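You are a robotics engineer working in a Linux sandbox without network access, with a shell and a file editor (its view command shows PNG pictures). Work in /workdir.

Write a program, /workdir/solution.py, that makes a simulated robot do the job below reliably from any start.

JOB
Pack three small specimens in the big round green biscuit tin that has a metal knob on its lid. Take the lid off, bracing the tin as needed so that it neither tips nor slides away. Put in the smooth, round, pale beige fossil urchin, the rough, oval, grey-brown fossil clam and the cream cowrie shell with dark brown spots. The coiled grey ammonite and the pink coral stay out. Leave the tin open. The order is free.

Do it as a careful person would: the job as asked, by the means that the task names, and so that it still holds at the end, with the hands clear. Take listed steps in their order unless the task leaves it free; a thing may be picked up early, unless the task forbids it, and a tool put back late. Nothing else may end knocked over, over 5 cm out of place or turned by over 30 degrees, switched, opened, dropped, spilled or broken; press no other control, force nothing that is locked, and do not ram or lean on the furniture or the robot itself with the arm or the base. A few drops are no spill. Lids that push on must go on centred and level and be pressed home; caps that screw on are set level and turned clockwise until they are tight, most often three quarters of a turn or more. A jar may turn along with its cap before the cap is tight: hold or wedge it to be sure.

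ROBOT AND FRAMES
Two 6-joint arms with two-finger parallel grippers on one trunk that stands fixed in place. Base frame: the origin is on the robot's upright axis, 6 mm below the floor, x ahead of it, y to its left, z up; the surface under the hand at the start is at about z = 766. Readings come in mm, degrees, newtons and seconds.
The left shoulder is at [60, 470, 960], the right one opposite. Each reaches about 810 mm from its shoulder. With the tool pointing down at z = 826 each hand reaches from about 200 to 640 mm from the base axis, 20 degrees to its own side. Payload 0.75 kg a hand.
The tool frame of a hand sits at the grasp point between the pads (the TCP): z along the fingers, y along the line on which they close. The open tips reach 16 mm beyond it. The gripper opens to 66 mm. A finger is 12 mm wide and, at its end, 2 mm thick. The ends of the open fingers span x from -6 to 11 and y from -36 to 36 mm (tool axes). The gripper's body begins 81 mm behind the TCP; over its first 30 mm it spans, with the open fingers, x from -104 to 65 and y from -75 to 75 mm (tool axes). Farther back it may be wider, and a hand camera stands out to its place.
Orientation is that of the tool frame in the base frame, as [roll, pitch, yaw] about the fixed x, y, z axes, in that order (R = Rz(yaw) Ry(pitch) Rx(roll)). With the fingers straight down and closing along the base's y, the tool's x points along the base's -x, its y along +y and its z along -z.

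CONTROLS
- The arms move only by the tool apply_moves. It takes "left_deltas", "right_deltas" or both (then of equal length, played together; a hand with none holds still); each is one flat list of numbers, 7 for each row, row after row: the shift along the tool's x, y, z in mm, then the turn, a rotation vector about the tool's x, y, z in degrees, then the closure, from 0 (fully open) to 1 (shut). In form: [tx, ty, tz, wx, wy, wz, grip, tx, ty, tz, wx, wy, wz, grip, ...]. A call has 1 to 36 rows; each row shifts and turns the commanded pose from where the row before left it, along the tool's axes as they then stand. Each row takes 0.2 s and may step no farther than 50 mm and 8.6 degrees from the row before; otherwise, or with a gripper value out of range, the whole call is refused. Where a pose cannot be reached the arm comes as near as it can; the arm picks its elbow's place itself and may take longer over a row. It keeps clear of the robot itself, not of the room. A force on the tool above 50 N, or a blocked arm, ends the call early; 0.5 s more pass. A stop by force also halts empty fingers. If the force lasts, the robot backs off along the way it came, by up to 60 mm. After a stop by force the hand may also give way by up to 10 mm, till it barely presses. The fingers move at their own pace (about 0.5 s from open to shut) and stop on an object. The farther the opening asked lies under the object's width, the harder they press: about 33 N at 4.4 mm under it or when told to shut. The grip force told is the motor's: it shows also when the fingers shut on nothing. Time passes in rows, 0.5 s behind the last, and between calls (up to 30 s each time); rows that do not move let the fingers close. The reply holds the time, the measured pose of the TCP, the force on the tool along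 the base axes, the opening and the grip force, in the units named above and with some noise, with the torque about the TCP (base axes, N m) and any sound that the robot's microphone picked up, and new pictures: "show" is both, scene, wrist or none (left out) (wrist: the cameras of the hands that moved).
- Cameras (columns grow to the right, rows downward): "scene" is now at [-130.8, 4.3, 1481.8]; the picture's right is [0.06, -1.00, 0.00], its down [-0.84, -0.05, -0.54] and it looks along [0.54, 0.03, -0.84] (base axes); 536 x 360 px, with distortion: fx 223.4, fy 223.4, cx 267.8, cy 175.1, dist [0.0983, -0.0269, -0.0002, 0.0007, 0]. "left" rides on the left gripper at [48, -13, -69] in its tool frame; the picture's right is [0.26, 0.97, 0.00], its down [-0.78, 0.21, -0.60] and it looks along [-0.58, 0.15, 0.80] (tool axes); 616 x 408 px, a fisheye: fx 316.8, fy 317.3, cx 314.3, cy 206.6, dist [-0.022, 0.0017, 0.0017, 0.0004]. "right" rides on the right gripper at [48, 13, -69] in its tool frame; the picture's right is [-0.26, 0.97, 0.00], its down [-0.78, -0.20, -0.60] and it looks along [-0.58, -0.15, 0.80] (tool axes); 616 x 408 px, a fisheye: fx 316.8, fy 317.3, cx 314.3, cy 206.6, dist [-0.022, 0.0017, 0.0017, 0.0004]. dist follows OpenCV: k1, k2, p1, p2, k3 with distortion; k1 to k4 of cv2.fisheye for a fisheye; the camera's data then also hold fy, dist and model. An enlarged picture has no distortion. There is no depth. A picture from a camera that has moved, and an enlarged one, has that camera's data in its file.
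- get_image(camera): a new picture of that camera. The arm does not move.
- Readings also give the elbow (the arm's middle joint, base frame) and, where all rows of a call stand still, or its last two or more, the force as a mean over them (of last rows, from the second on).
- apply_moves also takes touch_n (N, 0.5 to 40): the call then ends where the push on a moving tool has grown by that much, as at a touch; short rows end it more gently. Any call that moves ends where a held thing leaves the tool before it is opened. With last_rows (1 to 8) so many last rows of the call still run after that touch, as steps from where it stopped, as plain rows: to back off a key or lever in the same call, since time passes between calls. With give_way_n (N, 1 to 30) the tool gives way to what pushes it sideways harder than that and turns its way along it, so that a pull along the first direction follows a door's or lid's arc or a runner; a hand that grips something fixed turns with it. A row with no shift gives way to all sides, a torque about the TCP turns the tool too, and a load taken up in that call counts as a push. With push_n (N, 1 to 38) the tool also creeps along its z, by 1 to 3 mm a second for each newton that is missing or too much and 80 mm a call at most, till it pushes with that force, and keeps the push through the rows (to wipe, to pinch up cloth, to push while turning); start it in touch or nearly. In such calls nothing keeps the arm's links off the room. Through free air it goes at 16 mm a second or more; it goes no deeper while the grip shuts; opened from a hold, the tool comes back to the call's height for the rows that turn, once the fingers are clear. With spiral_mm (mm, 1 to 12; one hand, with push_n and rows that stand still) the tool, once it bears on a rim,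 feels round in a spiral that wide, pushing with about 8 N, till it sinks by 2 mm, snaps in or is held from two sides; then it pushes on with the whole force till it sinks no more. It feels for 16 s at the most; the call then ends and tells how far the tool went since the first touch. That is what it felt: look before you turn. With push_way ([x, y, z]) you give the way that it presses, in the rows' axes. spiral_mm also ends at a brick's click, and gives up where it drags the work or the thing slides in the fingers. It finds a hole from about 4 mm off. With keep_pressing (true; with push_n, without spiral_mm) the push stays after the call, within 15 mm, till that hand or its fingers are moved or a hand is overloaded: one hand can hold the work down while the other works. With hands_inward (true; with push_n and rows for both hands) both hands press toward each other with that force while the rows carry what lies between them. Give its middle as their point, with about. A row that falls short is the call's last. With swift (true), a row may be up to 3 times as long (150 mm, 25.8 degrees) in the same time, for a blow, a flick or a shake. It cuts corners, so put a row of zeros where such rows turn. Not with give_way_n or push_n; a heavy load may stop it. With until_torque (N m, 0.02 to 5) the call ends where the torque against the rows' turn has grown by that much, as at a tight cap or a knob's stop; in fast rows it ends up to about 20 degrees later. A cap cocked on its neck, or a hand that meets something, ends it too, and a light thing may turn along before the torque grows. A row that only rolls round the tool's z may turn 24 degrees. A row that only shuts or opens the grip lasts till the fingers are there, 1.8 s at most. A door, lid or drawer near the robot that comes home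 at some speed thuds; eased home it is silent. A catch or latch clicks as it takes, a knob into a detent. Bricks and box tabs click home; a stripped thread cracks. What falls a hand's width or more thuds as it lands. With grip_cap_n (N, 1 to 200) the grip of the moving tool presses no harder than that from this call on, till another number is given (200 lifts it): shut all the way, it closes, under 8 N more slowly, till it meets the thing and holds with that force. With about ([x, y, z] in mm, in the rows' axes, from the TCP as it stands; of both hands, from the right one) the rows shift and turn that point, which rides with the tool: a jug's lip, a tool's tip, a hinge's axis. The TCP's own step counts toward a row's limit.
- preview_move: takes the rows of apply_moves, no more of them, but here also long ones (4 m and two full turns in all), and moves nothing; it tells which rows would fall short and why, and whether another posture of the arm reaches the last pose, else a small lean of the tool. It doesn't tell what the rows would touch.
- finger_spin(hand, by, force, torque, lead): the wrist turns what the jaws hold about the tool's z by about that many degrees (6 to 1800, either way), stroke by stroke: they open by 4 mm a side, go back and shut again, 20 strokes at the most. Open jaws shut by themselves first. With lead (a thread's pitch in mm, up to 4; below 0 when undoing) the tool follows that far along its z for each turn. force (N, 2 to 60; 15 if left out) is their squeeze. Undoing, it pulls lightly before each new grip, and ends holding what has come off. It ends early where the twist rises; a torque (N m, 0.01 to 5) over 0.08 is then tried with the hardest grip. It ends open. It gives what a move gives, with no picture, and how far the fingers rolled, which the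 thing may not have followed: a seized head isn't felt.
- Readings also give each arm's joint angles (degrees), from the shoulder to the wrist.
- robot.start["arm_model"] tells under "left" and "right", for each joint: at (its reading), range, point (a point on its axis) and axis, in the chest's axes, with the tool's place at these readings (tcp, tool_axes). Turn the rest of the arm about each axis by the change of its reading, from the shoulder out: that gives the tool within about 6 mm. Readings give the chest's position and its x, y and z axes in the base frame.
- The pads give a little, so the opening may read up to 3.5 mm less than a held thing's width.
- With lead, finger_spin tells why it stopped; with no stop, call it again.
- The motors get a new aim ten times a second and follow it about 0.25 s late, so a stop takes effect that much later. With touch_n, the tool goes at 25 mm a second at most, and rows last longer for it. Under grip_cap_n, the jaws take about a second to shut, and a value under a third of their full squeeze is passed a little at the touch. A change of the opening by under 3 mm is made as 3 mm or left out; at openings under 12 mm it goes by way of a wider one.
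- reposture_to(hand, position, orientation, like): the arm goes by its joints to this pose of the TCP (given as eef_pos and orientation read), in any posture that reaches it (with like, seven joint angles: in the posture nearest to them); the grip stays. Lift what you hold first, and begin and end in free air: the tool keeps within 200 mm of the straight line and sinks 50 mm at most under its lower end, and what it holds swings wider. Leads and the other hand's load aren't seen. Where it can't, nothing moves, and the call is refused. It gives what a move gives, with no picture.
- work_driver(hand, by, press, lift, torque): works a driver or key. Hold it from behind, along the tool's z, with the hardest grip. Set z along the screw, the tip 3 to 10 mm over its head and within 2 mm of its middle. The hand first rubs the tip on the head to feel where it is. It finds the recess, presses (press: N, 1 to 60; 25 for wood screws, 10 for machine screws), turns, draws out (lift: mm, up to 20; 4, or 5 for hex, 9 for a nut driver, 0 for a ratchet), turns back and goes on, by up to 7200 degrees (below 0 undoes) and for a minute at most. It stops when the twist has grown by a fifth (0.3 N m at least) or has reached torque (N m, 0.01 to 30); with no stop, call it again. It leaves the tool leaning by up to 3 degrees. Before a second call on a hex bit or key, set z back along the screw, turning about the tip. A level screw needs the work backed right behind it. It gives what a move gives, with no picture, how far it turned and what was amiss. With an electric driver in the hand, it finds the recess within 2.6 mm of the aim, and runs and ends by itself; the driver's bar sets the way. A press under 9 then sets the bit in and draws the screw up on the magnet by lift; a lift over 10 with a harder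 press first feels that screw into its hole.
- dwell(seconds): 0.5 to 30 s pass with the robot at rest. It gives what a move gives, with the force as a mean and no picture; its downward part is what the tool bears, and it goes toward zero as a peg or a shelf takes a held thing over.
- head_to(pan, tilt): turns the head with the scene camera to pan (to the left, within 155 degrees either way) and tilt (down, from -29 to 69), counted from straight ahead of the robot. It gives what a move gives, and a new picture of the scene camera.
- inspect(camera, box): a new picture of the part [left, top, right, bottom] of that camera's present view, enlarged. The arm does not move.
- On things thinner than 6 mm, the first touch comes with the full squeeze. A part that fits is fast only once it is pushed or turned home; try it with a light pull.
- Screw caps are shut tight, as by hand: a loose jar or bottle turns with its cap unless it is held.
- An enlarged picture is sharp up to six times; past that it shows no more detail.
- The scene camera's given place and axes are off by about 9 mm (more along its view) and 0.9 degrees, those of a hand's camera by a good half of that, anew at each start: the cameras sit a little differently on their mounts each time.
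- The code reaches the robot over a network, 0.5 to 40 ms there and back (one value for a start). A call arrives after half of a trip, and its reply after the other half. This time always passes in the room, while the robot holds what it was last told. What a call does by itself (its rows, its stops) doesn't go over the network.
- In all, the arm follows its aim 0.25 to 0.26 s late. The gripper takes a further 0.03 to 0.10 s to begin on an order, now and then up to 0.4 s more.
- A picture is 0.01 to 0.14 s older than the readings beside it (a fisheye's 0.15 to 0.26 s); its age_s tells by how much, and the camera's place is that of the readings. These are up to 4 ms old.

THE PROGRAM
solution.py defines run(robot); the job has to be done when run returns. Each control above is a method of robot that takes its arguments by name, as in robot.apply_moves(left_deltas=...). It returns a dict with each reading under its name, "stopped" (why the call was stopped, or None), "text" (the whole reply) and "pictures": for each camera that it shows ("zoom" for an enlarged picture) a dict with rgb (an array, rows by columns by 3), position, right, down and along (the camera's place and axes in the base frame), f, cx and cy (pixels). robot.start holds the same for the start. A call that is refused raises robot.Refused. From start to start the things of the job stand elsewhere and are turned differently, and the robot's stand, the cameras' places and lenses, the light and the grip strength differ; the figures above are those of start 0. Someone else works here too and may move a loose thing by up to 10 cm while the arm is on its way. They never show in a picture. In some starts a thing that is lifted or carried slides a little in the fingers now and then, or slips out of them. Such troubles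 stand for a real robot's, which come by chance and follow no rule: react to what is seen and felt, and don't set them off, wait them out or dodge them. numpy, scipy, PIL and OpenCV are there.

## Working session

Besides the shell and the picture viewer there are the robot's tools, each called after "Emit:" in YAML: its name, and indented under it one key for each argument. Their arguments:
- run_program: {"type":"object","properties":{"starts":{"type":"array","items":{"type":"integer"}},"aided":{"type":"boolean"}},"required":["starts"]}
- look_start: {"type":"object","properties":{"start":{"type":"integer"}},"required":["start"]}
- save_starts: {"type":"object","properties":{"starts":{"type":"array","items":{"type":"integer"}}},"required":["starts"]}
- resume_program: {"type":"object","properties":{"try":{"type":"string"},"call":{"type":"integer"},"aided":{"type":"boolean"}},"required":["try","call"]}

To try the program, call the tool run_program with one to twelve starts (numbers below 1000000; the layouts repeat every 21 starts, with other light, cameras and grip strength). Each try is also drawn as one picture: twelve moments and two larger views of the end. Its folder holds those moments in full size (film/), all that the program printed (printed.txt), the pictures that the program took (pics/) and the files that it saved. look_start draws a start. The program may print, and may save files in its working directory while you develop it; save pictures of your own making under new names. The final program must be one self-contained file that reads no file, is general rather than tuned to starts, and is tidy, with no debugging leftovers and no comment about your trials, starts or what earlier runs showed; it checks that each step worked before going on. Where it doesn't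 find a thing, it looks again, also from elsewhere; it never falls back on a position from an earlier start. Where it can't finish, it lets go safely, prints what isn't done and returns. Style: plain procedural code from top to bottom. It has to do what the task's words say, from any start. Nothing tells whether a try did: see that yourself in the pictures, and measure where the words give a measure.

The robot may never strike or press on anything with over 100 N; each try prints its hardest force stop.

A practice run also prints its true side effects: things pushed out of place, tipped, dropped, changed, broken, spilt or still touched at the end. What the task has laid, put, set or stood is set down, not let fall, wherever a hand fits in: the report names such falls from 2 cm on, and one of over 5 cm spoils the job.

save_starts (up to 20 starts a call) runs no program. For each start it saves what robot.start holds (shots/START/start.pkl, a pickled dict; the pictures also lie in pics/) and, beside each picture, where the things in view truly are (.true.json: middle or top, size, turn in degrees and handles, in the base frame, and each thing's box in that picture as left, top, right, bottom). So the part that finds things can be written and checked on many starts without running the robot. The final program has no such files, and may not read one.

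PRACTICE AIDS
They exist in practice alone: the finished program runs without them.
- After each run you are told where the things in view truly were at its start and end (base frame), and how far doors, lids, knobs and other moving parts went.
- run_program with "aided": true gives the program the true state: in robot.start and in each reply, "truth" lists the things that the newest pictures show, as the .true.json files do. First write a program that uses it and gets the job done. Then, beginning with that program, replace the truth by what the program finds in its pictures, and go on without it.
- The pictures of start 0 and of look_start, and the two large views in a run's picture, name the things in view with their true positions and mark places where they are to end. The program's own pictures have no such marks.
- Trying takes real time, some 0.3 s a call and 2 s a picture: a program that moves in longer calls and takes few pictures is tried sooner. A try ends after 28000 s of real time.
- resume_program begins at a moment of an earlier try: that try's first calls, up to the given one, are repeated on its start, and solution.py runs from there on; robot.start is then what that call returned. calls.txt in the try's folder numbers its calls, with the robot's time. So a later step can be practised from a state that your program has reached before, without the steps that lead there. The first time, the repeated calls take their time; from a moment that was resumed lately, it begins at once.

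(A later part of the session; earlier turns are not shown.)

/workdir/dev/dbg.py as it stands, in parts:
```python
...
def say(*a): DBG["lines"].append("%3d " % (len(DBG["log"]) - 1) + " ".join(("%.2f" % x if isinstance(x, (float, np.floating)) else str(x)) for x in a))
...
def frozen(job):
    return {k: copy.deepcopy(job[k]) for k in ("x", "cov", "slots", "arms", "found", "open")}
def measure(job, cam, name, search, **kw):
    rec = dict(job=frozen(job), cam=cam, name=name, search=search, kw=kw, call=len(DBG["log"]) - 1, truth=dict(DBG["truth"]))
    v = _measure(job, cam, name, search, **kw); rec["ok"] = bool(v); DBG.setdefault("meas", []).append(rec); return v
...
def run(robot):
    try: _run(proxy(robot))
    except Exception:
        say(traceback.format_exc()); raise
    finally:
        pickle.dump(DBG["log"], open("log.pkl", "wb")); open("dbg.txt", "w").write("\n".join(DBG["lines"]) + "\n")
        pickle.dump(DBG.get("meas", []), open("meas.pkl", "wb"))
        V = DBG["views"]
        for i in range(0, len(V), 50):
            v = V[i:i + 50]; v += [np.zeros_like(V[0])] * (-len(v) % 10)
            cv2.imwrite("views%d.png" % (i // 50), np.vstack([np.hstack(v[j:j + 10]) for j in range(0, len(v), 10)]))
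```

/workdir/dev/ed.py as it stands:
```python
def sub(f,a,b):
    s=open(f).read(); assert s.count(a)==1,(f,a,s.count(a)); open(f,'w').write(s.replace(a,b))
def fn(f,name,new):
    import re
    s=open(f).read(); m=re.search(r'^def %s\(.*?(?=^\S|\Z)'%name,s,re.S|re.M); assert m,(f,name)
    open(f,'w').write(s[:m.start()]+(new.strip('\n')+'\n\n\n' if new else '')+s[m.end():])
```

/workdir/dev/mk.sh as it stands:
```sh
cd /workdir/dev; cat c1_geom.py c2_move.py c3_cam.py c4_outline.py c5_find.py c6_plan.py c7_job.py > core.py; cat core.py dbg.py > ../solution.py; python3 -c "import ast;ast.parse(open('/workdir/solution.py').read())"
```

```bash
cd /workdir/dev; cat c4_outline.py c5_find.py
```

```text
# ---------------------------------------------------------------- shapes and their outlines

BALL = np.vstack([ring(np.cos(a), np.sin(a), 36) for a in np.radians(np.arange(-84, 85, 12))])
KNOB_RISE, LID_SKIRT, LID_OVERHANG, TIN_FLOOR = 15.0, 15.0, 3.0, 4.0
SPECIMENS = {"urchin": (47.0, 43.5, 31.5), "clam": (55.5, 49.0, 24.0), "cowrie": (58.0, 37.0, 26.0)}
TEXTURES = {"urchin": (0.0053, 0.0063, 0.12), "clam": (0.008, 0.0117, 0.34), "cowrie": (0.115, 0.031, 0.18)}


def within_tin(job, name):
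    return apart(known(job, name), known(job, "tin")) < known(job, "tin")[2]


def packed(job):
    return [name for name in SPECIMENS if name in job["found"] and within_tin(job, name)]


def specimen_body(job, name, x=None):
    """Middle, half sizes and heading of a specimen, kept as [x, y, stretch cos, stretch sin, radius, half height]."""
    px, py, cos, sin, radius, half_height = known(job, name, x)
    stretch = np.hypot(cos, sin)
    middle = np.array([px, py, desk_height(job, x) + TIN_FLOOR * within_tin(job, name) + half_height])
    return middle, np.array([radius + stretch, radius - stretch, half_height]), bearing([cos, sin]) / 2


def lid_pose(job, x=None):
    """Middle of the lid's top and its axes; the lid is kept as a shift and a tilt, while shut from its seat."""
    px, py, _, height = known(job, "tin", x)
    lid = known(job, "lid", x)
    origin = np.zeros(3) if job["open"] else np.array([px, py, height + 1])
    return origin + desk_height(job, x) * UP + lid[:3], turn(lid[3], lid[4])


def knob_place(job, x=None):
    top, axes = lid_pose(job, x)
    return top + axes @ known(job, "knob", x)[:3]


def shape_points(job, name, x=None):
    """Points whose convex hull is the named shape."""
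    if name in SPECIMENS:
        middle, half, heading = specimen_body(job, name, x)
        return middle + (BALL * half) @ turn(z=heading).T
    px, py, radius, height = known(job, "tin", x)
    foot = ring(radius, desk_height(job, x) + 1) + [px, py, 0]
    rim = foot + (height - 1) * UP
    if name in ("tin", "rim", "foot"):
        return np.vstack({"tin": [foot, rim], "rim": [rim], "foot": [foot, (foot + rim) / 2]}[name])
    top, axes = lid_pose(job, x)
    if name == "knob":
        r = known(job, "knob", x)[3]
        return knob_place(job, x) + np.vstack([ring(r - 2.2, 4), ring(r, 1), ring(r, -1), ring(r - 2.2, -4)]) @ axes.T
    radius += LID_OVERHANG
    lid = top + np.vstack([ring(radius - 2, 0), ring(radius, -2.5), ring(radius - 1, -LID_SKIRT)]) @ axes.T
    return lid if name == "lid" else np.vstack([foot, lid])


def shape_unknowns(name):
    if name in SPECIMENS:
        return ["desk", name]
    return ["desk", "tin"] + {"shut tin": ["lid"], "lid": ["lid"], "knob": ["lid", "knob"]}.get(name, [])


def tones(rgb, blur=1.0):
    """Log brightness and two log colour ratios."""
    logs = np.log(cv2.GaussianBlur(rgb.astype(np.float32), (0, 0), blur) + 8)
    return np.dstack([logs.mean(axis=2), 1.5 * (logs[..., 2] - logs[..., 0]), 2 * (logs[..., 1] - logs[..., 0])])


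def resampled(cam, pixels):
    pixels = pixels.astype(np.float32)
    return (cv2.remap(cam["rgb"], pixels, None, cv2.INTER_LINEAR, borderMode=cv2.BORDER_REPLICATE),
            cv2.remap(cam["clear"], pixels, None, cv2.INTER_NEAREST))


def view_of(job, cam, points, margin):
    """The part of a picture round these points, as a pinhole camera that faces them would see it."""
    place, axes = camera_pose(job, cam)
    middle = (points.mean(axis=0) - place) @ axes
    distance = np.linalg.norm(middle)
    right = unit(np.cross([0, 1, 0], middle))
    facing = np.c_[right, np.cross(middle / distance, right), middle / distance]
    rays = (points - place) @ axes @ facing
    extent = distance * np.max(np.linalg.norm(rays[:, :2], axis=1) / np.maximum(rays[:, 2], 0.4 * distance))
    grain = max(distance / cam["focal"][0], 0.4, extent / 160)
    half = int((1.2 * extent + margin) / grain) + 8
    grid = np.mgrid[-half:half + 1, -half:half + 1][::-1].transpose(1, 2, 0) * grain
    rgb, clear = resampled(cam, to_pixels(cam, np.dstack([grid, np.full(grid.shape[:2], distance)]) @ facing.T))
    return {"cam": cam, "facing": facing, "focal": distance / grain, "half": half, "grain": grain,
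            "rgb": rgb, "clear": clear}


def in_view(job, view, points, x=None):
    place, axes = camera_pose(job, view["cam"], x)
    rays = (points - place) @ (axes @ view["facing"])
    return rays[:, :2] / np.maximum(rays[:, 2:], 5.0) * view["focal"] + view["half"]


def outline_of(pixels, count):
    """Evenly spaced points on the convex hull of some pixels, and the outward normals there."""
    hull = cv2.convexHull(pixels.astype(np.float32))[:, 0].astype(float)
    hull = np.vstack([hull, hull[:1]])
    marks = np.r_[0, np.cumsum(np.linalg.norm(np.diff(hull, axis=0), axis=1))]
    points = np.column_stack([np.interp(np.arange(count) * marks[-1] / count, marks, column) for column in hull.T])
    normals = unit(np.roll(points, -1, axis=0) - np.roll(points, 1, axis=0))[:, ::-1] * [1, -1]
    return points, normals * np.sign(np.sum((points - points.mean(axis=0)) * normals))


def edge_maps(rgb, slack):
    """For 16 directions, how clearly an edge runs across each within slack pixels (0 to 1)."""
    picture = tones(rgb)
    gx, gy = cv2.Sobel(picture, -1, 1, 0) / 8, cv2.Sobel(picture, -1, 0, 1) / 8
    xx, xy, yy = (np.sum(a * b, axis=2) for a, b in ((gx, gx), (gx, gy), (gy, gy)))
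    slopes = [np.sqrt(np.maximum(c * c * xx + 2 * c * s * xy + s * s * yy, 0)) for c, s in circle(32)[:16].tolist()]
    edges = [np.maximum(slopes[i] - slopes[i - 8], 0) for i in range(16)]
    disc = cv2.getStructuringElement(cv2.MORPH_ELLIPSE, (2 * slack + 1, 2 * slack + 1))
    return [cv2.dilate(edge / (edge + 0.03), disc) for edge in edges]


def outline_scores(edges, clear, offsets, normals):
    """For each pixel, how well the outline fits the visible edges when its middle lies there."""
    total, seen = np.zeros((2, *clear.shape), np.float32)
    for offset, normal in zip(np.round(offsets), normals):
        shift = np.array([[1, 0, -offset[0]], [0, 1, -offset[1]]])
        visible = cv2.warpAffine(clear, shift, clear.shape[::-1], flags=cv2.INTER_NEAREST)
        edge = edges[int(round(bearing(normal) / 11.25)) % 16]
        total += visible * cv2.warpAffine(edge, shift, clear.shape[::-1], flags=cv2.INTER_NEAREST)
        seen += visible
    hidden = 0.25 * (len(offsets) - seen)
    return cv2.GaussianBlur((total + 0.3 * hidden) / (seen + hidden), (0, 0), 1.0)


def spots_of(view):
    """For each pixel, how clearly it belongs to a small round dark spot (0 to 1)."""
    scale = np.hypot(1.0 / view["grain"], 0.6)
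    light = cv2.GaussianBlur(np.log(view["rgb"].mean(axis=2) + 120), (0, 0), scale)
    xx, xy, yy = (cv2.Sobel(light, -1, dx, 2 - dx) / 4 for dx in (2, 1, 0))
    least_curvature = (xx + yy) / 2 - np.hypot((xx - yy) / 2, xy)
    return np.clip(least_curvature * scale ** 2 / 0.012 - 0.6, 0, 1).astype(np.float32)


def depth_within(view, outline):
    """How many mm each pixel lies within an outline."""
    inside = np.zeros_like(view["clear"])
    cv2.fillPoly(inside, [np.round(outline).astype(np.int32)], 1)
    inward, outward = (cv2.distanceTransform(mask, cv2.DIST_L2, 3) for mask in (inside, 1 - inside))
    return view["grain"] * (inward - outward)


def trace(view, spotted):
    """Follow the strongest smooth edge near a located outline: its points, and which of them show."""
    points, normals, band = view["outline"], view["normals"], view["band"]
    offsets = np.arange(-band, band + 0.1, 0.33)
    grid = (points[:, None] + normals[:, None] * offsets[:, None]).astype(np.float32)
    picture = cv2.GaussianBlur(view["rgb"].astype(np.float32), (0, 0), 0.8)
    strip = cv2.remap(picture, grid, None, cv2.INTER_CUBIC, borderMode=cv2.BORDER_REPLICATE)
    change = np.gradient(strip, 0.33, axis=1) / (strip.mean(axis=1, keepdims=True) + 8)
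    strength = np.sqrt(change.mean(axis=2) ** 2 + 12 * change.var(axis=2))
    strength = np.maximum(strength - 0.6 * cv2.blur(strength, (31, 1)), 0)
    clear = cv2.remap(view["clear"], grid, None, cv2.INTER_NEAREST) > 0
    visible = clear[:, abs(offsets) < 3].all(axis=1)
    gain = strength / (strength + 0.05) * clear
    if spotted:
        spots = cv2.remap(spots_of(view), grid, None, cv2.INTER_LINEAR) * clear
        gain -= 1.5 * np.maximum.accumulate(spots[:, ::-1], axis=1)[:, ::-1]
    gain = gain * visible[:, None] - 0.1 * (offsets / band) ** 2
    bend = min(0.3 * view["grain"] ** 2, 0.12) * (offsets[:, None] - offsets) ** 2
    count, best, back = len(points), np.zeros(len(offsets)), []
    for i in range(2 * count):
        options = best - bend
        back.append(options.argmax(axis=1))
        best = options.max(axis=1) + gain[i % count]
    k, path = best.argmax(), np.zeros(count, int)
    for i in range(2 * count - 1, count // 2 - 1, -1):
        path[i % count], k = k, back[i][k]
    each = np.arange(count)
    return grid[each, path].astype(float), visible & clear[each, path] & (strength[each, path] > 0.008)


def outside(pixels, points):
    """How far the points lie outside the convex hull of some pixels."""
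    ways = circle(120).T
    return np.max(points @ ways - np.max(pixels @ ways, axis=0), axis=1)


def locate(job, cam, name, search):
    """The view of a shape, with the place within search mm where its outline meets most edges, and how well."""
    points = shape_points(job, name)
    view = view_of(job, cam, points, search)
    hide_behind_tin(job, view, name)
    grain, half = view["grain"], view["half"]
    outline, normals = outline_of(in_view(job, view, points), 96)
    band = max(4.0, 0.22 * min(np.ptp(outline, axis=0).mean() / 2, 45 / grain))
    edges = edge_maps(view["rgb"], int(band / 3.5) + 1)
    scores = outline_scores(edges, view["clear"], outline[::3] - half, normals[::3])
    scores[np.hypot(*(np.indices(scores.shape) - half)) > search / grain + 1] = 0
    _, score, _, best = cv2.minMaxLoc(scores)
    return dict(view, score=score, outline=outline + best - half, normals=normals, band=band)


def measure(job, cam, name, search, least=0.62):
    """Trace a shape within search mm of where it is expected and feed the filter; the view if it was found."""
    view = locate(job, cam, name, search)
    edge, shows = trace(view, name == "cowrie")
    view.update(edge=edge, shows=shows)
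    grain = view["grain"]
    if view["score"] < least or shows.mean() < (0.25 if name == "rim" else 0.35):
        return report(job, view, name, None)

    def misfit(x):
        return grain * outside(in_view(job, view, shape_points(job, name, x), x), edge[shows])

    noise = np.hypot(0.9, 0.7 * grain)
    unknowns, trust = shape_unknowns(name) + [cam["by"]], 4 / noise ** 2 / len(edge)
    loose = fitted(job, allowing_for_shift(job, name), unknowns, misfit, trust, noise * np.array([60, 5, 2, 1.5]))
    left = misfit(loose[0])
    view.update(left=left)
    if np.mean(abs(left) < 1.7 * noise) < 0.65 or loose[2] > 30:
        return report(job, view, name, None)
    strict = fitted(job, job["cov"], unknowns, misfit, trust / (1 + (left / 1.5 / noise) ** 2) ** 2, [np.inf] * 2)
    view.update(surprise=np.sqrt(strict[2]), cost=strict[2])
    job["x"], job["cov"], _ = strict if strict[2] < loose[2] + 16 else loose
    return report(job, view, name, view)


def allowing_for_shift(job, name):
    """The filter's covariance if this thing may have been moved; what lies in the tin goes with it."""
    cov = job["cov"].copy()
    if name in SPECIMENS:
        things, stretch = [name], job["slots"][name][2:4]
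        cov[stretch, stretch] += 3 ** 2
    else:
        things = ["lid"] if name in ("lid", "knob") and job["open"] else ["tin", *packed(job)]
    for slots in np.array([job["slots"][thing][:2] for thing in things]).T:
        cov[np.ix_(slots, slots)] += 45 ** 2
    return cov


def hide_behind_tin(job, view, name):
    """Mark what the tin covers of a specimen's view as not seen."""
    if name not in SPECIMENS:
        return
    tin, eye, middle = known(job, "tin"), camera_pose(job, view["cam"])[0], known(job, name)
    if apart(middle, tin) < tin[2]:
        beyond = np.ones_like(view["clear"])
        blot(beyond, in_view(job, view, shape_points(job, "rim")), 0)
        if eye[2] > desk_height(job) + tin[3] + 40:
            view["clear"][beyond > 0] = 0
    elif (eye[:2] - middle[:2]) @ (tin[:2] - middle[:2]) > 0.3 * apart(middle, tin) ** 2:
        blot(view["clear"], in_view(job, view, shape_points(job, "tin")), 3)


# ---------------------------------------------------------------- finding things

def top_view(job, cam, middle, height, reach, grain):
    """A picture as seen from straight above, on a level this high over the desk: grid, colours, what shows."""
    half = int(reach / grain)
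    grid = middle[:2] + np.mgrid[-half:half + 1, -half:half + 1][::-1].transpose(1, 2, 0) * grain
    points = np.dstack([grid, np.full(grid.shape[:2], desk_height(job) + height)])
    return (grid, *resampled(cam, project(job, cam, points)))


def peaks(scores, least, spacing, count):
    """Rows and columns of the highest scores that lie some way apart."""
    scores, found = scores.astype(np.float32), []
    while len(found) < count and scores.max() > least:
        found.append(np.unravel_index(scores.argmax(), scores.shape))
        cv2.circle(scores, (int(found[-1][1]), int(found[-1][0])), int(spacing), 0, -1)
    return found


def turn_head(job, pan, tilt):
    job["now"] = job["robot"].head_to(pan=float(pan), tilt=float(tilt))
    job["scene"] = camera_of(job, "scene", job["now"]["pictures"]["scene"])


def spot_tin(job):
    """Try the green patches in the scene picture for one that has the outline of the shut tin."""
    grid, rgb, clear = top_view(job, job["scene"], np.array([300.0, 0.0]), 45, 1300, 8)
    red, green, blue = np.moveaxis(rgb + 8.0, 2, 0)
    greenness = np.clip(np.log(green / np.maximum(red, blue)), 0, 0.4) * clear
    near = np.minimum(*(apart(grid, shoulder) for shoulder in SHOULDER.values())) < 820
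    for cell in peaks(cv2.blur(greenness, (23, 23)) * near, 0.03, 15, 4):
        before = job["x"].copy(), job["cov"].copy()
        believe(job, "tin", [*grid[cell], 98, 85], [60, 60, 3, 3])
        if measure(job, zoom(job, np.r_[grid[cell], desk_height(job) + 45], 240), "shut tin", 100, least=0.68):
            return True
        job["x"], job["cov"] = before
    return False


def find_tin(job):
    """Find the shut tin, turning the head if need be, and leave the head facing it."""
    for pan in (job["now"]["head pan, tilt"][0], 0, 50, -50):
        turn_head(job, pan, 48)
        if spot_tin(job):
            tin = np.r_[known(job, "tin")[:2], desk_height(job) + 45]
            turn_head(job, bearing(tin - job["scene"]["place"]) + 5, 50)
            if measure(job, zoom(job, tin, 140), "shut tin", 30):
                return True
    return False


def oval_places(job, cam):
    """Places round the tin, and in it, where a picture shows a brownish oval of about a specimen's size."""
    grain, tin = 1.8, known(job, "tin")
    grid, rgb, clear = top_view(job, cam, tin, 14, 520, grain)
    edges, ways = edge_maps(rgb, 1), circle(32)
    ovals = [(r, r, 0) for r in (22, 25, 28)] + [(a, b, h) for a, b in ((30, 20), (29, 24)) for h in range(0, 180, 20)]
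    scores = 0
    for a, b, heading in ovals:
        axes = turn(z=heading)[:2, :2]
        scores = np.maximum(scores, outline_scores(edges, clear, ways * [a, b] @ axes.T / grain, ways * [b, a] @ axes.T))
    _, blueness, greenness = np.moveaxis(tones(rgb, 4), 2, 0)
    likely = (clear > 0) & (abs(greenness + 0.25) < 0.45) & (abs(blueness - greenness + 0.2) < 0.3)
    return [grid[cell] for cell in peaks(scores * likely * (apart(grid, tin) < 490), 0.5, 30 / grain, 12)]


def suppose(job, name, place, heading):
    """Start the filter on a specimen of the usual size that lies about here."""
    length, width, height = SPECIMENS[name]
    stretch = (length - width) / 4
    believe(job, name, [*place[:2], *(stretch * turn(z=2 * heading)[:2, 0]), (length + width) / 4, height / 2],
            [30, 30, 0.8 + stretch / 6, 0.8 + stretch / 6, 1.2, 0.6])


def try_as(job, cam, name, place):
    """Fit a specimen's shape to what lies at a place; the view if it can be traced."""
    scores = {}
    for heading in range(0, 180, {"urchin": 90, "clam": 45, "cowrie": 20}[name]):
        suppose(job, name, place, heading)
        scores[heading] = locate(job, cam, name, 14)["score"]
    suppose(job, name, place, max(scores, key=scores.get))
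    return measure(job, cam, name, 14)


def looks_of(view):
    """Share of dark spots, roughness of face and outline, and hue, of what a traced outline holds."""
    core = (depth_within(view, view["edge"]) > 4) & (view["clear"] > 0)
    picture = tones(view["rgb"], max(0.9 / view["grain"], 0.6))
    detail = picture[..., 0] - cv2.GaussianBlur(picture[..., 0], (0, 0), 1.5 / view["grain"])
    ripple = np.convolve(view["left"], [-1, -1, 0, 1, 2, 1, 0, -1, -1], "valid") / 4
    roughness = np.median(abs(detail[core] - np.median(detail[core])))
    return spots_of(view)[core].mean(), roughness, np.median(abs(ripple)), np.median(picture[core], axis=0)[1:]


def unlikeness(view, name):
    """How little what was traced in this view looks like the named specimen."""
    spots, roughness, ripple, (blueness, greenness) = looks_of(view)
    texture = np.log(np.array([spots + 0.005, roughness + 1e-4, ripple + 1e-4]) / TEXTURES[name]) / [0.25, 0.3, 0.3]
    hue = [(greenness + 0.22) / 0.15, (blueness - greenness + 0.2) / 0.08]
    fit = [max(0.82 - view["score"], 0) / 0.05, max(np.log(np.mean(abs(view["left"])) / 0.5), 0) / 0.35]
    return np.sum(np.r_[texture, hue, fit] ** 2) + view["cost"]


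def identify(job, cam):
    """Look through a picture for the specimens whose places are not known, and note those that are found."""
    for place in oval_places(job, cam):
        if len(job["found"]) == len(SPECIMENS):
            return
        if any(apart(place, known(job, name)) < 25 for name in packed(job)):
            continue
        close = zoom(job, np.r_[place, desk_height(job) + 14], 90) if cam["by"] == "scene" else cam
        x, cov, fits = job["x"], job["cov"], []
        for name in SPECIMENS:
            job["x"], job["cov"] = x.copy(), cov.copy()
            view = try_as(job, close, name, place)
            if view and view["shows"].mean() > 0.8:
                fits.append((unlikeness(view, name), name, job["x"], job["cov"]))
        job["x"], job["cov"] = x, cov
        cost, name, x, cov = min(fits, key=lambda fit: fit[0], default=(np.inf, None, x, cov))
        say("  looks", place, name, float(cost))
        if cost < 14 and name not in job["found"]:
            job["x"], job["cov"] = x, cov
            job["found"] = {other for other in job["found"] if apart(known(job, other), known(job, name)) > 25} | {name}


def survey(job, reach):
    """A scene picture of the desk round the tin, with both hands out of the way."""
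    for hand in SHOULDER:
        park(job, hand)
    return zoom(job, np.r_[known(job, "tin")[:2], desk_height(job)], reach)


def lookouts(job, swings):
    """Pictures from high over the desk, by the hand nearest to the tin, swung this far aside and drawn this far back."""
    hand, tin = job["packer"], known(job, "tin")
    for swing, back in swings:
        out = np.clip(apart(tin, SHOULDER[hand]) - back, 230, 560)
        place = SHOULDER[hand] + turn(z=bearing(tin[:2] - SHOULDER[hand][:2]) + swing) @ [out, 0, 0]
        travel(job, hand, at_height(np.r_[place, -8, 0, 0], desk_height(job) + 250))
        cam = snap(job, hand)
        measure_tin(job, cam)
        yield cam


def find_specimens(job):
    """Search for the missing specimens, first with the scene camera, then with a hand's camera from several places."""
    cam = survey(job, 380)
    follow_tin(job)
    identify(job, cam)
    cams = lookouts(job, [(0, 110), (25, 280), (0, 300), (-22, 220), (45, 280), (22, 80), (-18, 60), (50, 130), (0, 0)])
    while len(job["found"]) < len(SPECIMENS) and (cam := next(cams, None)):
        identify(job, cam)


def measure_tin(job, cam, search=40, least=0.62):
    return measure(job, cam, "tin" if job["open"] else "shut tin", search, least)


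def follow_tin(job):
    """See with the scene camera where the tin stands now, in case it has been moved."""
    return measure_tin(job, zoom(job, np.r_[known(job, "tin")[:2], desk_height(job) + 45], 230), 120, 0.74)


def resting_lid(job, place, tilt):
    """The lid at this place and tilt, as low as the desk and the tin let it lie."""
    tin = known(job, "tin")
    underside = np.vstack([ring(r, -LID_SKIRT) for r in np.linspace(0, tin[2], 8)]) @ turn(*tilt).T
    ground = np.where(apart(underside + np.r_[place, 0], tin) < tin[2], tin[3], 0)
    return np.r_[place, np.max(ground - underside[:, 2]), tilt]


def find_lid(job, cam, near):
    """Find the loose lid near a place in a picture, whether it lies on the desk, on the tin or against it."""
    tin, guesses = known(job, "tin"), []
    for place in near[:2] + np.vstack([[0, 0], 70 * circle(6)]):
        away = np.cross(UP, unit(np.r_[place - tin[:2] + 0.1, 0]))[:2]
        for slope in (0, 12, 28) if apart(place, tin) < 230 else (0,):
            believe(job, "lid", resting_lid(job, place, slope * away), [])
            guesses.append((locate(job, cam, "lid", 45)["score"], known(job, "lid")))
    for _, guess in sorted(guesses, key=lambda guess: -guess[0])[:8]:
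        before = job["x"].copy(), job["cov"].copy()
        for search in (45, 10):
            believe(job, "lid", guess, [40, 40, 8, 6, 6])
            traced = measure(job, cam, "lid", search)
            guess = resting_lid(job, known(job, "lid")[:2], known(job, "lid")[3:])
        close = zoom(job, knob_place(job), 90) if traced and cam["by"] == "scene" else cam
        if traced and measure(job, close, "knob", 9, 0.75):
            return True
        job["x"], job["cov"] = before
    return False


def look_for_lid(job, hand, near):
    """Search for the loose lid, first with the scene camera, then with a hand's camera from above."""
    point = np.r_[near[:2], desk_height(job) + 40]
    park(job, hand)
    if find_lid(job, zoom(job, point, 220), near):
        return True
    for spin in (0, 50, -50):
        travel(job, hand, looking_at(job, hand, point, [-50, 0, 270], spin))
        if find_lid(job, snap(job, hand), near):
            return True
    return False


def foot_in_picture(job):
    """Where the scene camera shows the tin's lower edge, in mm across its view; None if it doesn't show."""
    tin = known(job, "tin")
    foot = np.r_[tin[:2], desk_height(job)]
    cam = zoom(job, foot, 140)
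    blot(cam["clear"], project(job, cam, foot + np.vstack([ring(tin[2] + 5, 55), ring(tin[2] + 5, 150)])), 0)
    view = locate(job, cam, "foot", 22)
    say("foot", view["score"], view["grain"] * (view["outline"].mean(axis=0) - view["half"]))
    return view["grain"] * view["outline"].mean(axis=0) if view["score"] > 0.55 else None


def bare_desk(job, cams):
    """A grid round the tin and, for each cell, how far it is to the nearest thing or edge of the desk."""
    grain, margin, tin = 3.0, 18.0, known(job, "tin")
    plain = False
    for cam in cams:
        grid, rgb, clear = top_view(job, cam, tin, 0, 780, grain)
        picture = tones(rgb, 1.5)
        slope = np.sqrt(np.sum(cv2.Sobel(picture, -1, 1, 0) ** 2 + cv2.Sobel(picture, -1, 0, 1) ** 2, axis=2)) / 8
        wood = (clear > 0) & (slope < 0.08) & (picture[..., 1] < -0.1) & (picture[..., 2] < -0.05)
        plain = plain | (cv2.distanceTransform(wood.astype(np.uint8), cv2.DIST_L2, 5) * grain > margin)
    _, labels = cv2.connectedComponents(plain.astype(np.uint8))
    desk = np.isin(labels, labels[plain & (apart(grid, tin) < 220)])
    room = desk * (cv2.distanceTransform(np.pad(desk, 1).astype(np.uint8), cv2.DIST_L2, 5)[1:-1, 1:-1] * grain + margin)
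    room = np.minimum(room, apart(grid, tin) - tin[2])
    if job["open"]:
        room = np.minimum(room, apart(grid, known(job, "lid")) - tin[2])
    for name in job["found"]:
        room = np.minimum(room, apart(grid, known(job, name)) - 50)
    note_room(job, cams, grid, plain, room)
    return grid, np.minimum(room, platform_clearance(np.dstack([grid, np.zeros(room.shape)])))
```

```bash
cd /workdir/dev; cat c6_plan.py c7_job.py
```

```text
# ---------------------------------------------------------------- planning

PLATFORM_CORNER = np.array([178.0, 608.0, 835.0])
PAD_MIDDLE = 3.0


def hand_points(hand, width):
    """Points on the fingers, the rail, the camera under it and the bracket over it, in the tool frame."""
    rail = [(side * (31 - abs(y) / 7.5), y, z) for y in range(-75, 76, 15) for side in (-1, 0, 1) for z in (-81, -105)]
    camera = 12 * BALL[::13] + [54, -14 * np.sign(SHOULDER[hand][1]), -77]
    bracket = [(x, y, z) for x, z in ((-45, -115), (-72, -110), (-104, -93), (-125, -115)) for y in (-25, 0, 25)]
    return np.vstack([*fingers(width), rail, camera, bracket])


def beyond(*gaps):
    """Signed distance to a body that ends where each of these gaps is zero."""
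    return np.linalg.norm(np.maximum(gaps, 0), axis=0) + np.minimum(np.max(gaps, axis=0), 0)


def platform_clearance(points):
    return beyond(*np.moveaxis(np.where([False, True, False], abs(points), points) - PLATFORM_CORNER, -1, 0))


def tin_clearance(job, points, inside):
    """Distance to the tin's wall, for a hand that works inside or outside; grazing the rim from above is harmless."""
    tin = known(job, "tin")
    sideways, above = apart(points, tin) - tin[2], points[..., 2] - desk_height(job) - tin[3]
    return beyond(-sideways - 2, above + 6) if inside else beyond(sideways, above)


def specimen_clearance(job, points, but):
    """Distance to the nearest specimen but one."""
    gaps = [np.full(points.shape[:-1], 99.0)]
    for name in job["found"] - {but}:
        middle, half, heading = specimen_body(job, name)
        local = (points - middle) @ turn(z=heading)
        gaps.append(np.linalg.norm(local, axis=-1) * (1 - 1 / np.linalg.norm(local / half, axis=-1)))
    return np.min(gaps, axis=0)


def grasp_aim(job, hand, name, axes):
    """The aim that has a specimen's widest part between the pads, with the fingertips just over the desk."""
    middle, half, _ = specimen_body(job, name)
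    aim = aim_with(hand, axes, middle, [PAD_MIDDLE, 0, 16 - min(half[2] - 4, 10)])
    lowest = aim[2] + np.min(np.vstack(fingers(FULL_OPENING)) @ axes[2])
    return raised(aim, max(middle[2] - half[2] + 3 - lowest, 0))


def width_across(job, name, axes):
    """A specimen's width between the pads, and how far off their middle it would touch them."""
    _, half, heading = specimen_body(job, name)
    across, along = (half * (turn(z=-heading) @ axes[:, i]) for i in (1, 0))
    return 2 * np.linalg.norm(across), abs(along @ unit(across))


def plan_grasp(job, hand, name, like=None):
    """The cheapest way for a hand to take a specimen: cost, tool axes and opening; None if there is none."""
    middle, _, heading = specimen_body(job, name)
    lid = lid_pose(job)[0]
    packing_tilt = min(tilt_for(apart(known(job, "tin"), SHOULDER[hand]) + 30), 35) * reaches_tin(job, hand)
    options = []
    for yaw in heading + np.arange(0, 360, 10):
        width = min(width_across(job, name, turn(z=yaw) @ TOOL_DOWN)[0] + 22, FULL_OPENING)
        body = hand_points(hand, width)
        for pitch in (0, 7, -7, 14, -14, 21, -21, 28, -28, 35, -35, 42, -42):
            for roll in (0, 5, -5, 10, -10, 16, -16):
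                axes = turn(z=yaw) @ turn(y=pitch) @ turn(x=roll) @ TOOL_DOWN
                aim = grasp_aim(job, hand, name, axes)
                if abs(aim[5]) > 150 or apart(aim[:3] - HAND * axes[:, 2], SHOULDER[hand]) > 620:
                    continue
                points = aim[:3] + (body - np.array([0, 40, 80])[:, None, None] * UP) @ axes.T
                gap = min(tin_clearance(job, points, within_tin(job, name)).min(), platform_clearance(points).min() - 3,
                          specimen_clearance(job, points, name).min() + 4,
                          beyond(apart(points, lid) - 101, points[..., 2] - lid[2]).min() + 4)
                across, askew = width_across(job, name, axes)
                cost = ((pitch / 25) ** 2 + ((aim[3] - packing_tilt) / 25) ** 2 + (roll / 6) ** 2
                        + (aim[5] / 120) ** 2 + (askew / 2) ** 2
                        + (max(across - 46, 0) / 5) ** 2 + (max(14 - gap, 0) / 3) ** 2)
                if like is not None:
                    cost += min(10 * np.linalg.norm(axes - like), 4)
                if gap > 0 and across < FULL_OPENING - 4:
                    options.append((cost, axes, width, aim))
    for cost, axes, width, aim in sorted(options, key=lambda option: option[0]):
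        if reachable(job, hand, aim) and reachable(job, hand, backed(hand, aim, 130)):
            return cost, axes, width
    return None


def plan_packing(job, hand, name, avoid):
    """The aim that stands the held specimen on the tin's floor, clear of the wall and leaving room for the rest."""
    tin, (load,) = known(job, "tin"), job["arms"][hand]["load"]
    outward = turn(z=bearing(tin[:2] - SHOULDER[hand][:2]))
    cells = np.mgrid[-54:55:9, -54:55:9, 0:1].reshape(3, -1).T
    spots = cells[np.linalg.norm(cells, axis=1) < 60] @ outward.T + [*tin[:2], desk_height(job) + TIN_FLOOR]
    body = np.vstack([hand_points(hand, min(opening(job, hand) + 10, FULL_OPENING)), load[::5]])
    options = []
    for tilt in range(-4, 50, 3):
        for lean in (0, 8, -8, 16, -16):
            for spin in (0, 30, -30, 60, -60, 90, -90, 150, -150):
                axes = outward @ turn(y=-tilt) @ turn(x=lean) @ turn(z=spin) @ TOOL_DOWN
                turned = body @ axes.T
                places = spots - np.r_[(axes @ load.mean(axis=0))[:2], turned[:, 2].min()]
                near = np.flatnonzero(apart(places - HAND * axes[:, 2], SHOULDER[hand]) < 610)
                points = places[near, None] + turned
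                gaps = np.minimum(tin_clearance(job, points, True), specimen_clearance(job, points, name) + 8).min(axis=1)
                sink = load.mean(axis=0) @ axes[2] - turned[:, 2].min() - known(job, name)[5]
                merits = np.minimum(gaps, 16) - 0.4 * sink - abs(tilt) / 20 - abs(lean) / 10 - abs(spin) / 90
                options += [(merit, i, places[i], axes) for merit, i in zip(merits, near) if merit > -12]
    quality, aims = np.full(len(spots), -99.0), {}
    for merit, i, place, axes in sorted(options, key=lambda option: -option[0]):
        if i not in aims and reachable(job, hand, aim := aim_of(hand, place, axes), 0.7):
            quality[i], aims[i] = merit - 12 * sum(apart(place, other) < 25 for other in avoid), aim
    spacing = apart(spots[:, None], spots) - 50
    pairs = np.minimum(spacing, np.minimum.outer(quality, quality))
    to_come = len(SPECIMENS) - len(packed(job)) - 1
    worth = [quality, pairs.max(axis=1), np.minimum(np.minimum(pairs[:, None], pairs[..., None]), pairs).max(axis=(1, 2))]
    farther = (spots - spots.mean(axis=0)) @ outward[:, 0]
    best = int(np.argmax(worth[to_come] + 0.15 * quality + 0.01 * to_come * farther))
    say("packing", name, "q", quality[best], "worth", worth[to_come][best], (spots[best] - spots.mean(0)) @ outward)
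    return aims.get(best)


def knob_aim(job, hand):
    """The least tilted aim that has the knob between the pads and leaves the arm room to lift it."""
    knob, lid_axes = knob_place(job), lid_pose(job)[1]
    options = [aim_with(hand, lid_axes @ aim_axes(hand, np.r_[knob, tilt, 0, 0]), knob, [PAD_MIDDLE, 0, 8])
               for tilt in range(55)]
    return next((aim for aim in options if reachable(job, hand, raised(aim, 50), 0.7)), options[-1])


def reaches_tin(job, hand):
    return hand == job["packer"] or apart(known(job, "tin"), SHOULDER[hand]) < 650


def tilt_for(distance):
    """About how far the tool has to tilt outward to work this far from its shoulder."""
    return np.degrees(np.arcsin(np.clip((distance - 568) / (HAND + 8), 0, 1)))


def plan_lid(job, cams):
    """The hand and the bare place on the desk for the lid; None if these pictures show no such place."""
    grid, room = bare_desk(job, cams)
    radius, plans = known(job, "tin")[2] + LID_OVERHANG, []
    for hand, shoulder in SHOULDER.items():
        distance = apart(grid, shoulder)
        tilt = tilt_for(apart(knob_place(job), shoulder))
        cost = np.maximum(radius + 45 - room, 0) + 0.4 * tilt + 0.03 * apart(grid, knob_place(job))
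        cost[(room < radius + 8) | (tilt > 50) | (distance < 330) | (tilt_for(distance + 20) > tilt)] = np.inf
        cell = np.unravel_index(cost.argmin(), cost.shape)
        if np.isfinite(cost[cell]):
            plans.append((cost[cell], hand, grid[cell]))
            say("lid plan", plans[-1], room[cell])
    return min(plans, key=lambda plan: plan[0])[1:] if plans else None


def plan_handover(job):
    """A bare place on the desk that both hands reach well; None if there is none."""
    grid, room = bare_desk(job, [survey(job, 480)])
    distance = np.maximum(*(apart(grid, shoulder) for shoulder in SHOULDER.values()))
    cost = (np.maximum(85 - room, 0) + 0.3 * np.maximum(distance - 560, 0)
            + 0.5 * np.maximum(190 - apart(grid, known(job, "tin")), 0))
    cost[(room < 45) | (distance > 670)] = np.inf
    cell = np.unravel_index(cost.argmin(), cost.shape)
    return grid[cell] if np.isfinite(cost[cell]) else None


# ---------------------------------------------------------------- handling

def holds(job, hand):
    return job["arms"][hand]["closure"] == 1 and opening(job, hand) > 5


def look_at(job, hand, name, distance):
    """Measure the tin or lid, and then the thing that the hand is closing in on, in a new picture of its camera."""
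    cam = snap(job, hand)
    if name == "knob":
        whole = measure(job, cam, "lid" if job["open"] else "shut tin", 40)
        return measure(job, cam, name, 9, 0.7) or (whole and distance > 60)
    measure_tin(job, cam)
    return measure(job, cam, name, 15 + distance / 5, 0.68)


def approach(job, hand, name, aim_now, tolerance):
    """Close in on a thing along the tool's axis, correcting the aim by pictures; False if it isn't where it was."""
    if not travel(job, hand, backed(hand, aim_now(), 130)) or not look_at(job, hand, name, 130):
        return False
    for distance in (70, 32, 32, 32):
        if not settle(job, hand, backed(hand, aim_now(), distance), 1 + distance / 10):
            return False
        if not look_at(job, hand, name, distance):
            return False
        place, axes = hand_pose(job, hand)
        if distance < 70 and np.linalg.norm((aim_now()[:3] - place) @ axes[:, :2]) < 5:
            break
    lead = np.zeros(6)
    for _ in range(3):
        if not move(job, hand, aim_now() + lead, pace=12, free=False):
            return False
        seen = look_at(job, hand, name, 0)
        place, axes = hand_pose(job, hand)
        miss = aim_now()[:3] - place
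        say("miss", miss @ axes, bool(seen))
        if job["now"][hand + "_wrist_force"][2] > 16:
            relax(job, hand)
            break
        if np.all(abs(miss @ axes) < tolerance):
            break
        lead[:3] += 0.8 * np.clip(miss, -6, 6)
    return np.all(abs(miss @ axes) < 2 * np.array(tolerance))


def lower_until_it_stands(job, hand, aim, heights=(55, 40, 26, 18, 12, 7, 3, -1, -5, -9, -13, -17, -21, -25)):
    """Lower the load by small steps until the hand stays behind; how far over the aim that is, None if it is lost."""
    reached = []
    for i, height in enumerate(heights):
        arrived = move(job, hand, raised(aim, height), pace=15 if i < 3 else 8, free=i < 2)
        if not holds(job, hand):
            return None
        reached.append(hand_pose(job, hand)[0][2] - aim[2])
        stuck = i > 2 and reached[-3] - reached[-1] < 0.3 * (heights[i - 2] - height)
        pressing = job["now"][hand + "_wrist_force"][2] > 20
        if not arrived or ((stuck or pressing) and reached[-1] - height > 3):
            break
    return reached[-1]


def let_go(job, hand):
    """Open the fingers a little, with no push left on what they held, and rise clear of it."""
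    if holds(job, hand):
        relax(job, hand)
        set_opening(job, hand, opening(job, hand) + 11)
    job["arms"][hand]["load"] = []
    here = hand_aim(job, hand)
    move(job, hand, at_height(here, max(here[2] + 30, desk_height(job) + TRAVEL_HEIGHT)), pace=15)
    set_opening(job, hand, FULL_OPENING)


def give_up_hold(job, hand):
    """Stand whatever the hand holds on what is right under it, and draw the hand clear."""
    if holds(job, hand):
        here = hand_aim(job, hand)
        lower_until_it_stands(job, hand, here, np.arange(0, desk_height(job) - here[2] - 10, -7))
    let_go(job, hand)


def pull_lid_free(job, hand):
    """Lift the gripped lid off its seat; if the tin comes along, stand it back and rock the lid against the desk."""
    grip, foot = hand_aim(job, hand), foot_in_picture(job)
    for rock in (3, 5, 7, 0):
        if not move(job, hand, raised(grip, 18), pace=5, free=False):
            return False
        if not job["popped"] and hand_aim(job, hand)[2] < grip[2] + 12 and not settle(job, hand, raised(grip, 18), 5, 5):
            return False
        if job["popped"] or foot is None or (now := foot_in_picture(job)) is None or np.linalg.norm(now - foot) < 4:
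            return True
        sways = [grip + np.r_[0, 0, 3, rock * way, 2 * rock * way[0]] for way in np.tile(circle(4), (2, 1))]
        if not move(job, hand, *sways, grip, pace=10, free=False):
            return False
    return False


def carry_lid(job, hand, spot):
    """Take the lid by its knob and lay it level on this spot of the desk; False if that went wrong."""
    if not approach(job, hand, "knob", lambda: knob_aim(job, hand), [2.5, 3, 2.5]):
        return False
    job["popped"] = False
    set_opening(job, hand, 0, grip_cap_n=LID_GRIP)
    place, axes = hand_pose(job, hand)
    knob, grip = knob_place(job), hand_aim(job, hand)
    angles = aim_of(hand, knob, lid_pose(job)[1].T @ axes)[3:]
    target = np.r_[spot, desk_height(job) + LID_SKIRT + known(job, "knob")[2]]
    down = aim_with(hand, aim_axes(hand, np.r_[target, angles]), target, (knob - place) @ axes)
    if not holds(job, hand):
        return False
    believe(job, "lid", np.r_[lid_pose(job)[0] - desk_height(job) * UP, known(job, "lid")[3:]], [5, 5, 5, 2, 2])
    job["open"] = True
    if apart(knob, known(job, "tin")) < 15 and not pull_lid_free(job, hand):
        return False
    high = down[2] + known(job, "tin")[3] + 38
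    return (settle(job, hand, np.r_[grip[:2], high, down[3:]], 8, 12)
            and move(job, hand, at_height(down, high), raised(down, 70), pace=22)
            and lower_until_it_stands(job, hand, down) is not None)


def lid_is_aside(job):
    """Whether the lid lies level on the desk, clear of the tin."""
    lid, tin = known(job, "lid"), known(job, "tin")
    say("lid at", lid)
    return apart(lid, tin) > 2 * tin[2] and np.hypot(*lid[3:]) < 4.5 and lid[2] < LID_SKIRT + 12


def take_lid_off(job):
    """Lay the lid on a bare part of the desk and check that it lies there, trying again from wherever it ends up."""
    for _ in range(5):
        cams = [survey(job, 480)]
        if not job["open"] and not follow_tin(job) and not find_tin(job):
            return False
        more = lookouts(job, [(25, 250), (50, 200), (70, 200), (40, 100), (-20, 250)])
        while not (plan := plan_lid(job, cams)):
            cams.append(next(more, None))
            if cams[-1] is None:
                return job["open"] and apart(known(job, "lid"), known(job, "tin")) > 2 * known(job, "tin")[2]
        hand, spot = plan
        park(job, OTHER[hand])
        travel(job, hand, looking_at(job, hand, knob_place(job), [-170, 0, 160]))
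        cam = snap(job, hand)
        for name in ("lid" if job["open"] else "shut tin", *sorted(job["found"])):
            measure(job, cam, name, 40, 0.7)
        if carry_lid(job, hand, spot):
            near = spot
            let_go(job, hand)
        else:
            near = hand_pose(job, hand)[0]
            give_up_hold(job, hand)
        if job["open"]:
            if not look_for_lid(job, hand, near):
                return bool(follow_tin(job))
            if lid_is_aside(job):
                return True
    return False


def pick_up(job, hand, name, axes):
    """Make sure from close by that this is the specimen, grasp it and lift it; False if any of that fails."""
    travel(job, hand, backed(hand, grasp_aim(job, hand, name, axes), 130))
    view = look_at(job, hand, name, 150)
    if view:
        say("check", name, float(unlikeness(view, name)), looks_of(view))
    if not view or unlikeness(view, name) > 60 or not (plan := plan_grasp(job, hand, name, axes)):
        return False
    _, axes, width = plan
    say("grasp plan", plan[0], width)
    set_opening(job, hand, width)
    if not approach(job, hand, name, lambda: grasp_aim(job, hand, name, axes), [2.5, 4, 3.5]):
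        return False
    held = set_opening(job, hand, 0, grip_cap_n=SPECIMEN_GRIP)
    say("expected", width_across(job, name, axes))
    if abs(held - width_across(job, name, axes)[0]) > 8:
        return False
    place, axes = hand_pose(job, hand)
    load = (shape_points(job, name) - place) @ axes
    job["arms"][hand]["load"] = [load - [0, load[:, 1].mean(), 0]]
    job["found"].discard(name)
    tin, low = known(job, "tin"), backed(hand, hand_aim(job, hand), 50)
    inward = np.clip(apart(tin, low) - 180, 0, 80) * unit(tin[:2] - low[:2])
    beside = low + np.r_[inward, 10, 0, 0, 0]
    move(job, hand, low, beside, at_height(beside, desk_height(job) + TRAVEL_HEIGHT), pace=15)
    return holds(job, hand)


def set_down(job, hand, name, aim, leeway):
    """Lower the held specimen on to the aim, let go once it stands, and see where it lies; False if it didn't stand."""
    if not (travel(job, hand, raised(aim, 100), pace=20) and settle(job, hand, raised(aim, 85), 4)):
        return False
    over = lower_until_it_stands(job, hand, aim)
    say("over", over)
    if over is None or over > leeway:
        return False
    place, axes = hand_pose(job, hand)
    load = place + job["arms"][hand]["load"][0] @ axes.T
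    spread = np.cov(load[:, :2].T)
    old = known(job, name)
    stretch = np.hypot(*old[2:4]) * unit(np.array([spread[0, 0] - spread[1, 1], 2 * spread[0, 1]]))
    believe(job, name, np.r_[load[:, :2].mean(axis=0), stretch, old[4:]], [8, 8, 1.5, 1.5, 0.5, 0.5])
    let_go(job, hand)
    middle = specimen_body(job, name)[0]
    for spin in (0, 60):
        travel(job, hand, looking_at(job, hand, middle, [-15, 0, 145], spin))
        cam = snap(job, hand)
        measure(job, cam, "rim", 20)
        for other in packed(job):
            doubt(job, other, [3, 3])
            measure(job, cam, other, 15, 0.68)
        if measure(job, cam, name, 25, 0.68):
            job["found"].add(name)
            break
    return True


def sight_tin(job, hand):
    """Bring the loaded hand over the tin, wherever that stands now; False if no camera shows the tin."""
    for _ in range(2):
        tin = known(job, "tin")
        if not travel(job, hand, looking_at(job, hand, np.r_[tin[:2], desk_height(job) + tin[3]], [-15, 0, 85]), pace=22):
            return False
        from_afar = follow_tin(job)
        if measure(job, snap(job, hand), "rim", 25) or from_afar:
            return True
        park(job, hand)
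        follow_tin(job)
    return False


def put_in_tin(job, hand, name):
    """Stand the held specimen on the tin's floor, trying elsewhere if it meets something on the way down."""
    tried = []
    for leeway in (13, 18, 30):
        if not (holds(job, hand) and sight_tin(job, hand)) or (aim := plan_packing(job, hand, name, tried)) is None:
            return False
        if set_down(job, hand, name, aim, leeway):
            return True
        tried.append(aim)
    return False


def put_on_desk(job, hand, name, spot, angles):
    """Stand the held specimen on this spot of the desk, with the hand turned about as when it took it."""
    (load,) = job["arms"][hand]["load"]
    axes = aim_axes(hand, eased(job, hand, np.r_[spot, desk_height(job) + 90, angles]))
    aim = at_height(aim_with(hand, axes, np.r_[spot, 0], load.mean(axis=0)), desk_height(job) - np.min(load @ axes[2]))
    return set_down(job, hand, name, aim, 18)


def pack_next(job, names):
    """Pack the easiest of these specimens, or bring it within the packing hand's reach; False if none can be taken."""
    choices = []
    for name in names:
        for hand in (job["packer"], OTHER[job["packer"]]):
            if apart(known(job, name), SHOULDER[hand]) < 760 and (plan := plan_grasp(job, hand, name)):
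                choices.append((plan[0] + 8 * (not reaches_tin(job, hand)) + 3 * job["tries"][name], name, hand, plan[1]))
                if plan[0] < 4:
                    break
    if not choices:
        return False
    say("choices", [(round(c[0], 1), c[1], c[2]) for c in choices])
    _, name, hand, axes = min(choices, key=lambda choice: choice[0])
    job["tries"][name] += 1
    origin = grasp_aim(job, hand, name, axes)
    spot = None if reaches_tin(job, hand) else plan_handover(job)
    park(job, OTHER[hand])
    if not pick_up(job, hand, name, axes):
        job["found"].discard(name)
        let_go(job, hand)
        return True
    done = put_in_tin(job, hand, name) if spot is None else put_on_desk(job, hand, name, spot, origin[3:])
    if not done and not (holds(job, hand) and put_on_desk(job, hand, name, origin[:2], origin[3:])):
        give_up_hold(job, hand)
    return True


# ---------------------------------------------------------------- the job

def new_job(robot):
    job = {"robot": robot, "now": robot.start, "x": np.zeros(0), "cov": np.zeros((0, 0)), "slots": {}, "arms": {},
           "found": set(), "open": False, "popped": False, "tries": dict.fromkeys(SPECIMENS, 0)}
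    believe(job, "desk", [763.0], [8.0])
    believe(job, "scene", np.zeros(6), [6, 6, 9, 0.7, 0.7, 0.7])
    believe(job, "tin", np.zeros(4), [])
    believe(job, "lid", np.zeros(5), [0.5, 0.5, 0.5, 0.1, 0.1])
    believe(job, "knob", [0, 0, KNOB_RISE, 10], [0.7, 0.7, 1.5, 0.7])
    for name in SPECIMENS:
        believe(job, name, np.zeros(6), [])
    for hand, shoulder in SHOULDER.items():
        believe(job, hand, np.zeros(18), [4] * 3 + [1] * 3 + [0.7, 1.2, 1.2, 2, 2, 2] + [7] * 3 + [1] * 3)
        place, axes = read_pose(robot.start, hand)
        level = Rotation.from_euler("xyz", np.round(robot.start[hand + "_orientation"], -1), degrees=True).as_matrix()
        command = place + HAND * (level - axes)[:, 2], level
        job["arms"][hand] = {"command": command, "closure": 0.0, "mount": np.zeros(3), "load": [],
                             "rest bearing": bearing(place - shoulder), "way": np.zeros(6),
                             "lag": np.c_[np.zeros(6), JOINT_PLAY],
                             "lag cov": np.array([np.diag([0.3 + 0.5 * play, 0.2 * play]) ** 2 for play in JOINT_PLAY])}
    return job


def do_job(job):
    """Work through the job; what is left undone."""
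    for hand in SHOULDER:
        cams = [snap(job, hand)]
        park(job, hand)
        say("mount", calibrate_mount(job, hand, cams + [snap(job, hand)]), job["arms"][hand]["mount"])
    if not find_tin(job):
        return ["the tin was not found, so nothing is packed"]
    job["packer"] = min(SHOULDER, key=lambda hand: apart(known(job, "tin"), SHOULDER[hand]))
    find_specimens(job)
    if not take_lid_off(job):
        return ["the lid is not laid aside, so nothing is packed"]
    for _ in range(14):
        job["packer"] = min(SHOULDER, key=lambda hand: apart(known(job, "tin"), SHOULDER[hand]))
        if len(job["found"]) < len(SPECIMENS):
            find_specimens(job)
        waiting = [name for name in sorted(job["found"]) if name not in packed(job) and job["tries"][name] < 7]
        if not pack_next(job, waiting):
            break
    return [f"the {name} is not in the tin" for name in SPECIMENS if name not in packed(job)]


def run(robot):
    job = new_job(robot)
    undone = do_job(job)
    for hand in SHOULDER:
        park(job, hand)
    print("Not done: " + "; ".join(undone) + "." if undone else "Done.")
```

```bash
cd /workdir/dev; python3 - <<'E'
from ed import *
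sub('dbg.py','''def measure(job, cam, name, search, **kw):
    rec = dict(job=frozen(job), cam=cam, name=name, search=search, kw=kw,''','''def measure(job, cam, name, search, least=0.62):
    kw = dict(least=least)
    rec = dict(job=frozen(job), cam=cam, name=name, search=search, kw=kw,''')
sub('dbg.py','''        say(traceback.format_exc()); raise''','''        say(traceback.format_exc()); print("CRASH", traceback.format_exc()[-500:])''')
E
bash mk.sh
cat > /workdir/dev/lint.py <<'E'
import ast,sys,builtins,symtable
src=open(sys.argv[1]).read()
top=symtable.symtable(src,'x','exec')
defined={s.get_name() for s in top.get_symbols() if s.is_assigned() or s.is_imported() or s.is_namespace()}
used=set()
def walk(t):
    for s in t.get_symbols():
        if s.is_referenced() and (s.is_global() or t is top):
            used.add(s.get_name())
            if s.get_name() not in defined and not hasattr(builtins,s.get_name()): print('UNDEFINED',t.get_name(),s.get_name())
        if t is not top and s.is_local() and not s.is_referenced() and s.get_name() not in ('_','.0'):
            def free(t):
                return any((s.get_name() in c.get_identifiers() and c.lookup(s.get_name()).is_free()) or free(c) for c in t.get_children())
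            if not free(t): print('unused local',t.get_name(),s.get_name())
    for c in t.get_children(): walk(c)
walk(top)
print('unused globals',defined-used)
print('long lines',[i+1 for i,l in enumerate(src.split('\n')) if len(l)>125])
E
python3 lint.py core.py
```

```text
unused local glide mark
unused local looking_at point
unused local looking_at offset
unused local looking_at spin
unused local travel safe
unused local fingers outer
unused local calibrate_mount share
unused local packed job
unused local outline_of count
unused local outline_of marks
unused local edge_maps xx
unused local edge_maps xy
unused local edge_maps yy
unused local edge_maps slopes
unused local edge_maps disc
UNDEFINED measure report
UNDEFINED identify say
UNDEFINED foot_in_picture say
UNDEFINED bare_desk note_room
unused local plan_grasp middle
UNDEFINED plan_packing say
unused local knob_aim knob
unused local knob_aim lid_axes
UNDEFINED plan_lid say
UNDEFINED approach say
unused local pull_lid_free rock
UNDEFINED lid_is_aside say
UNDEFINED pick_up say
UNDEFINED set_down say
UNDEFINED pack_next say
UNDEFINED do_job say
unused globals {'run', 'wrap'}
long lines []
```

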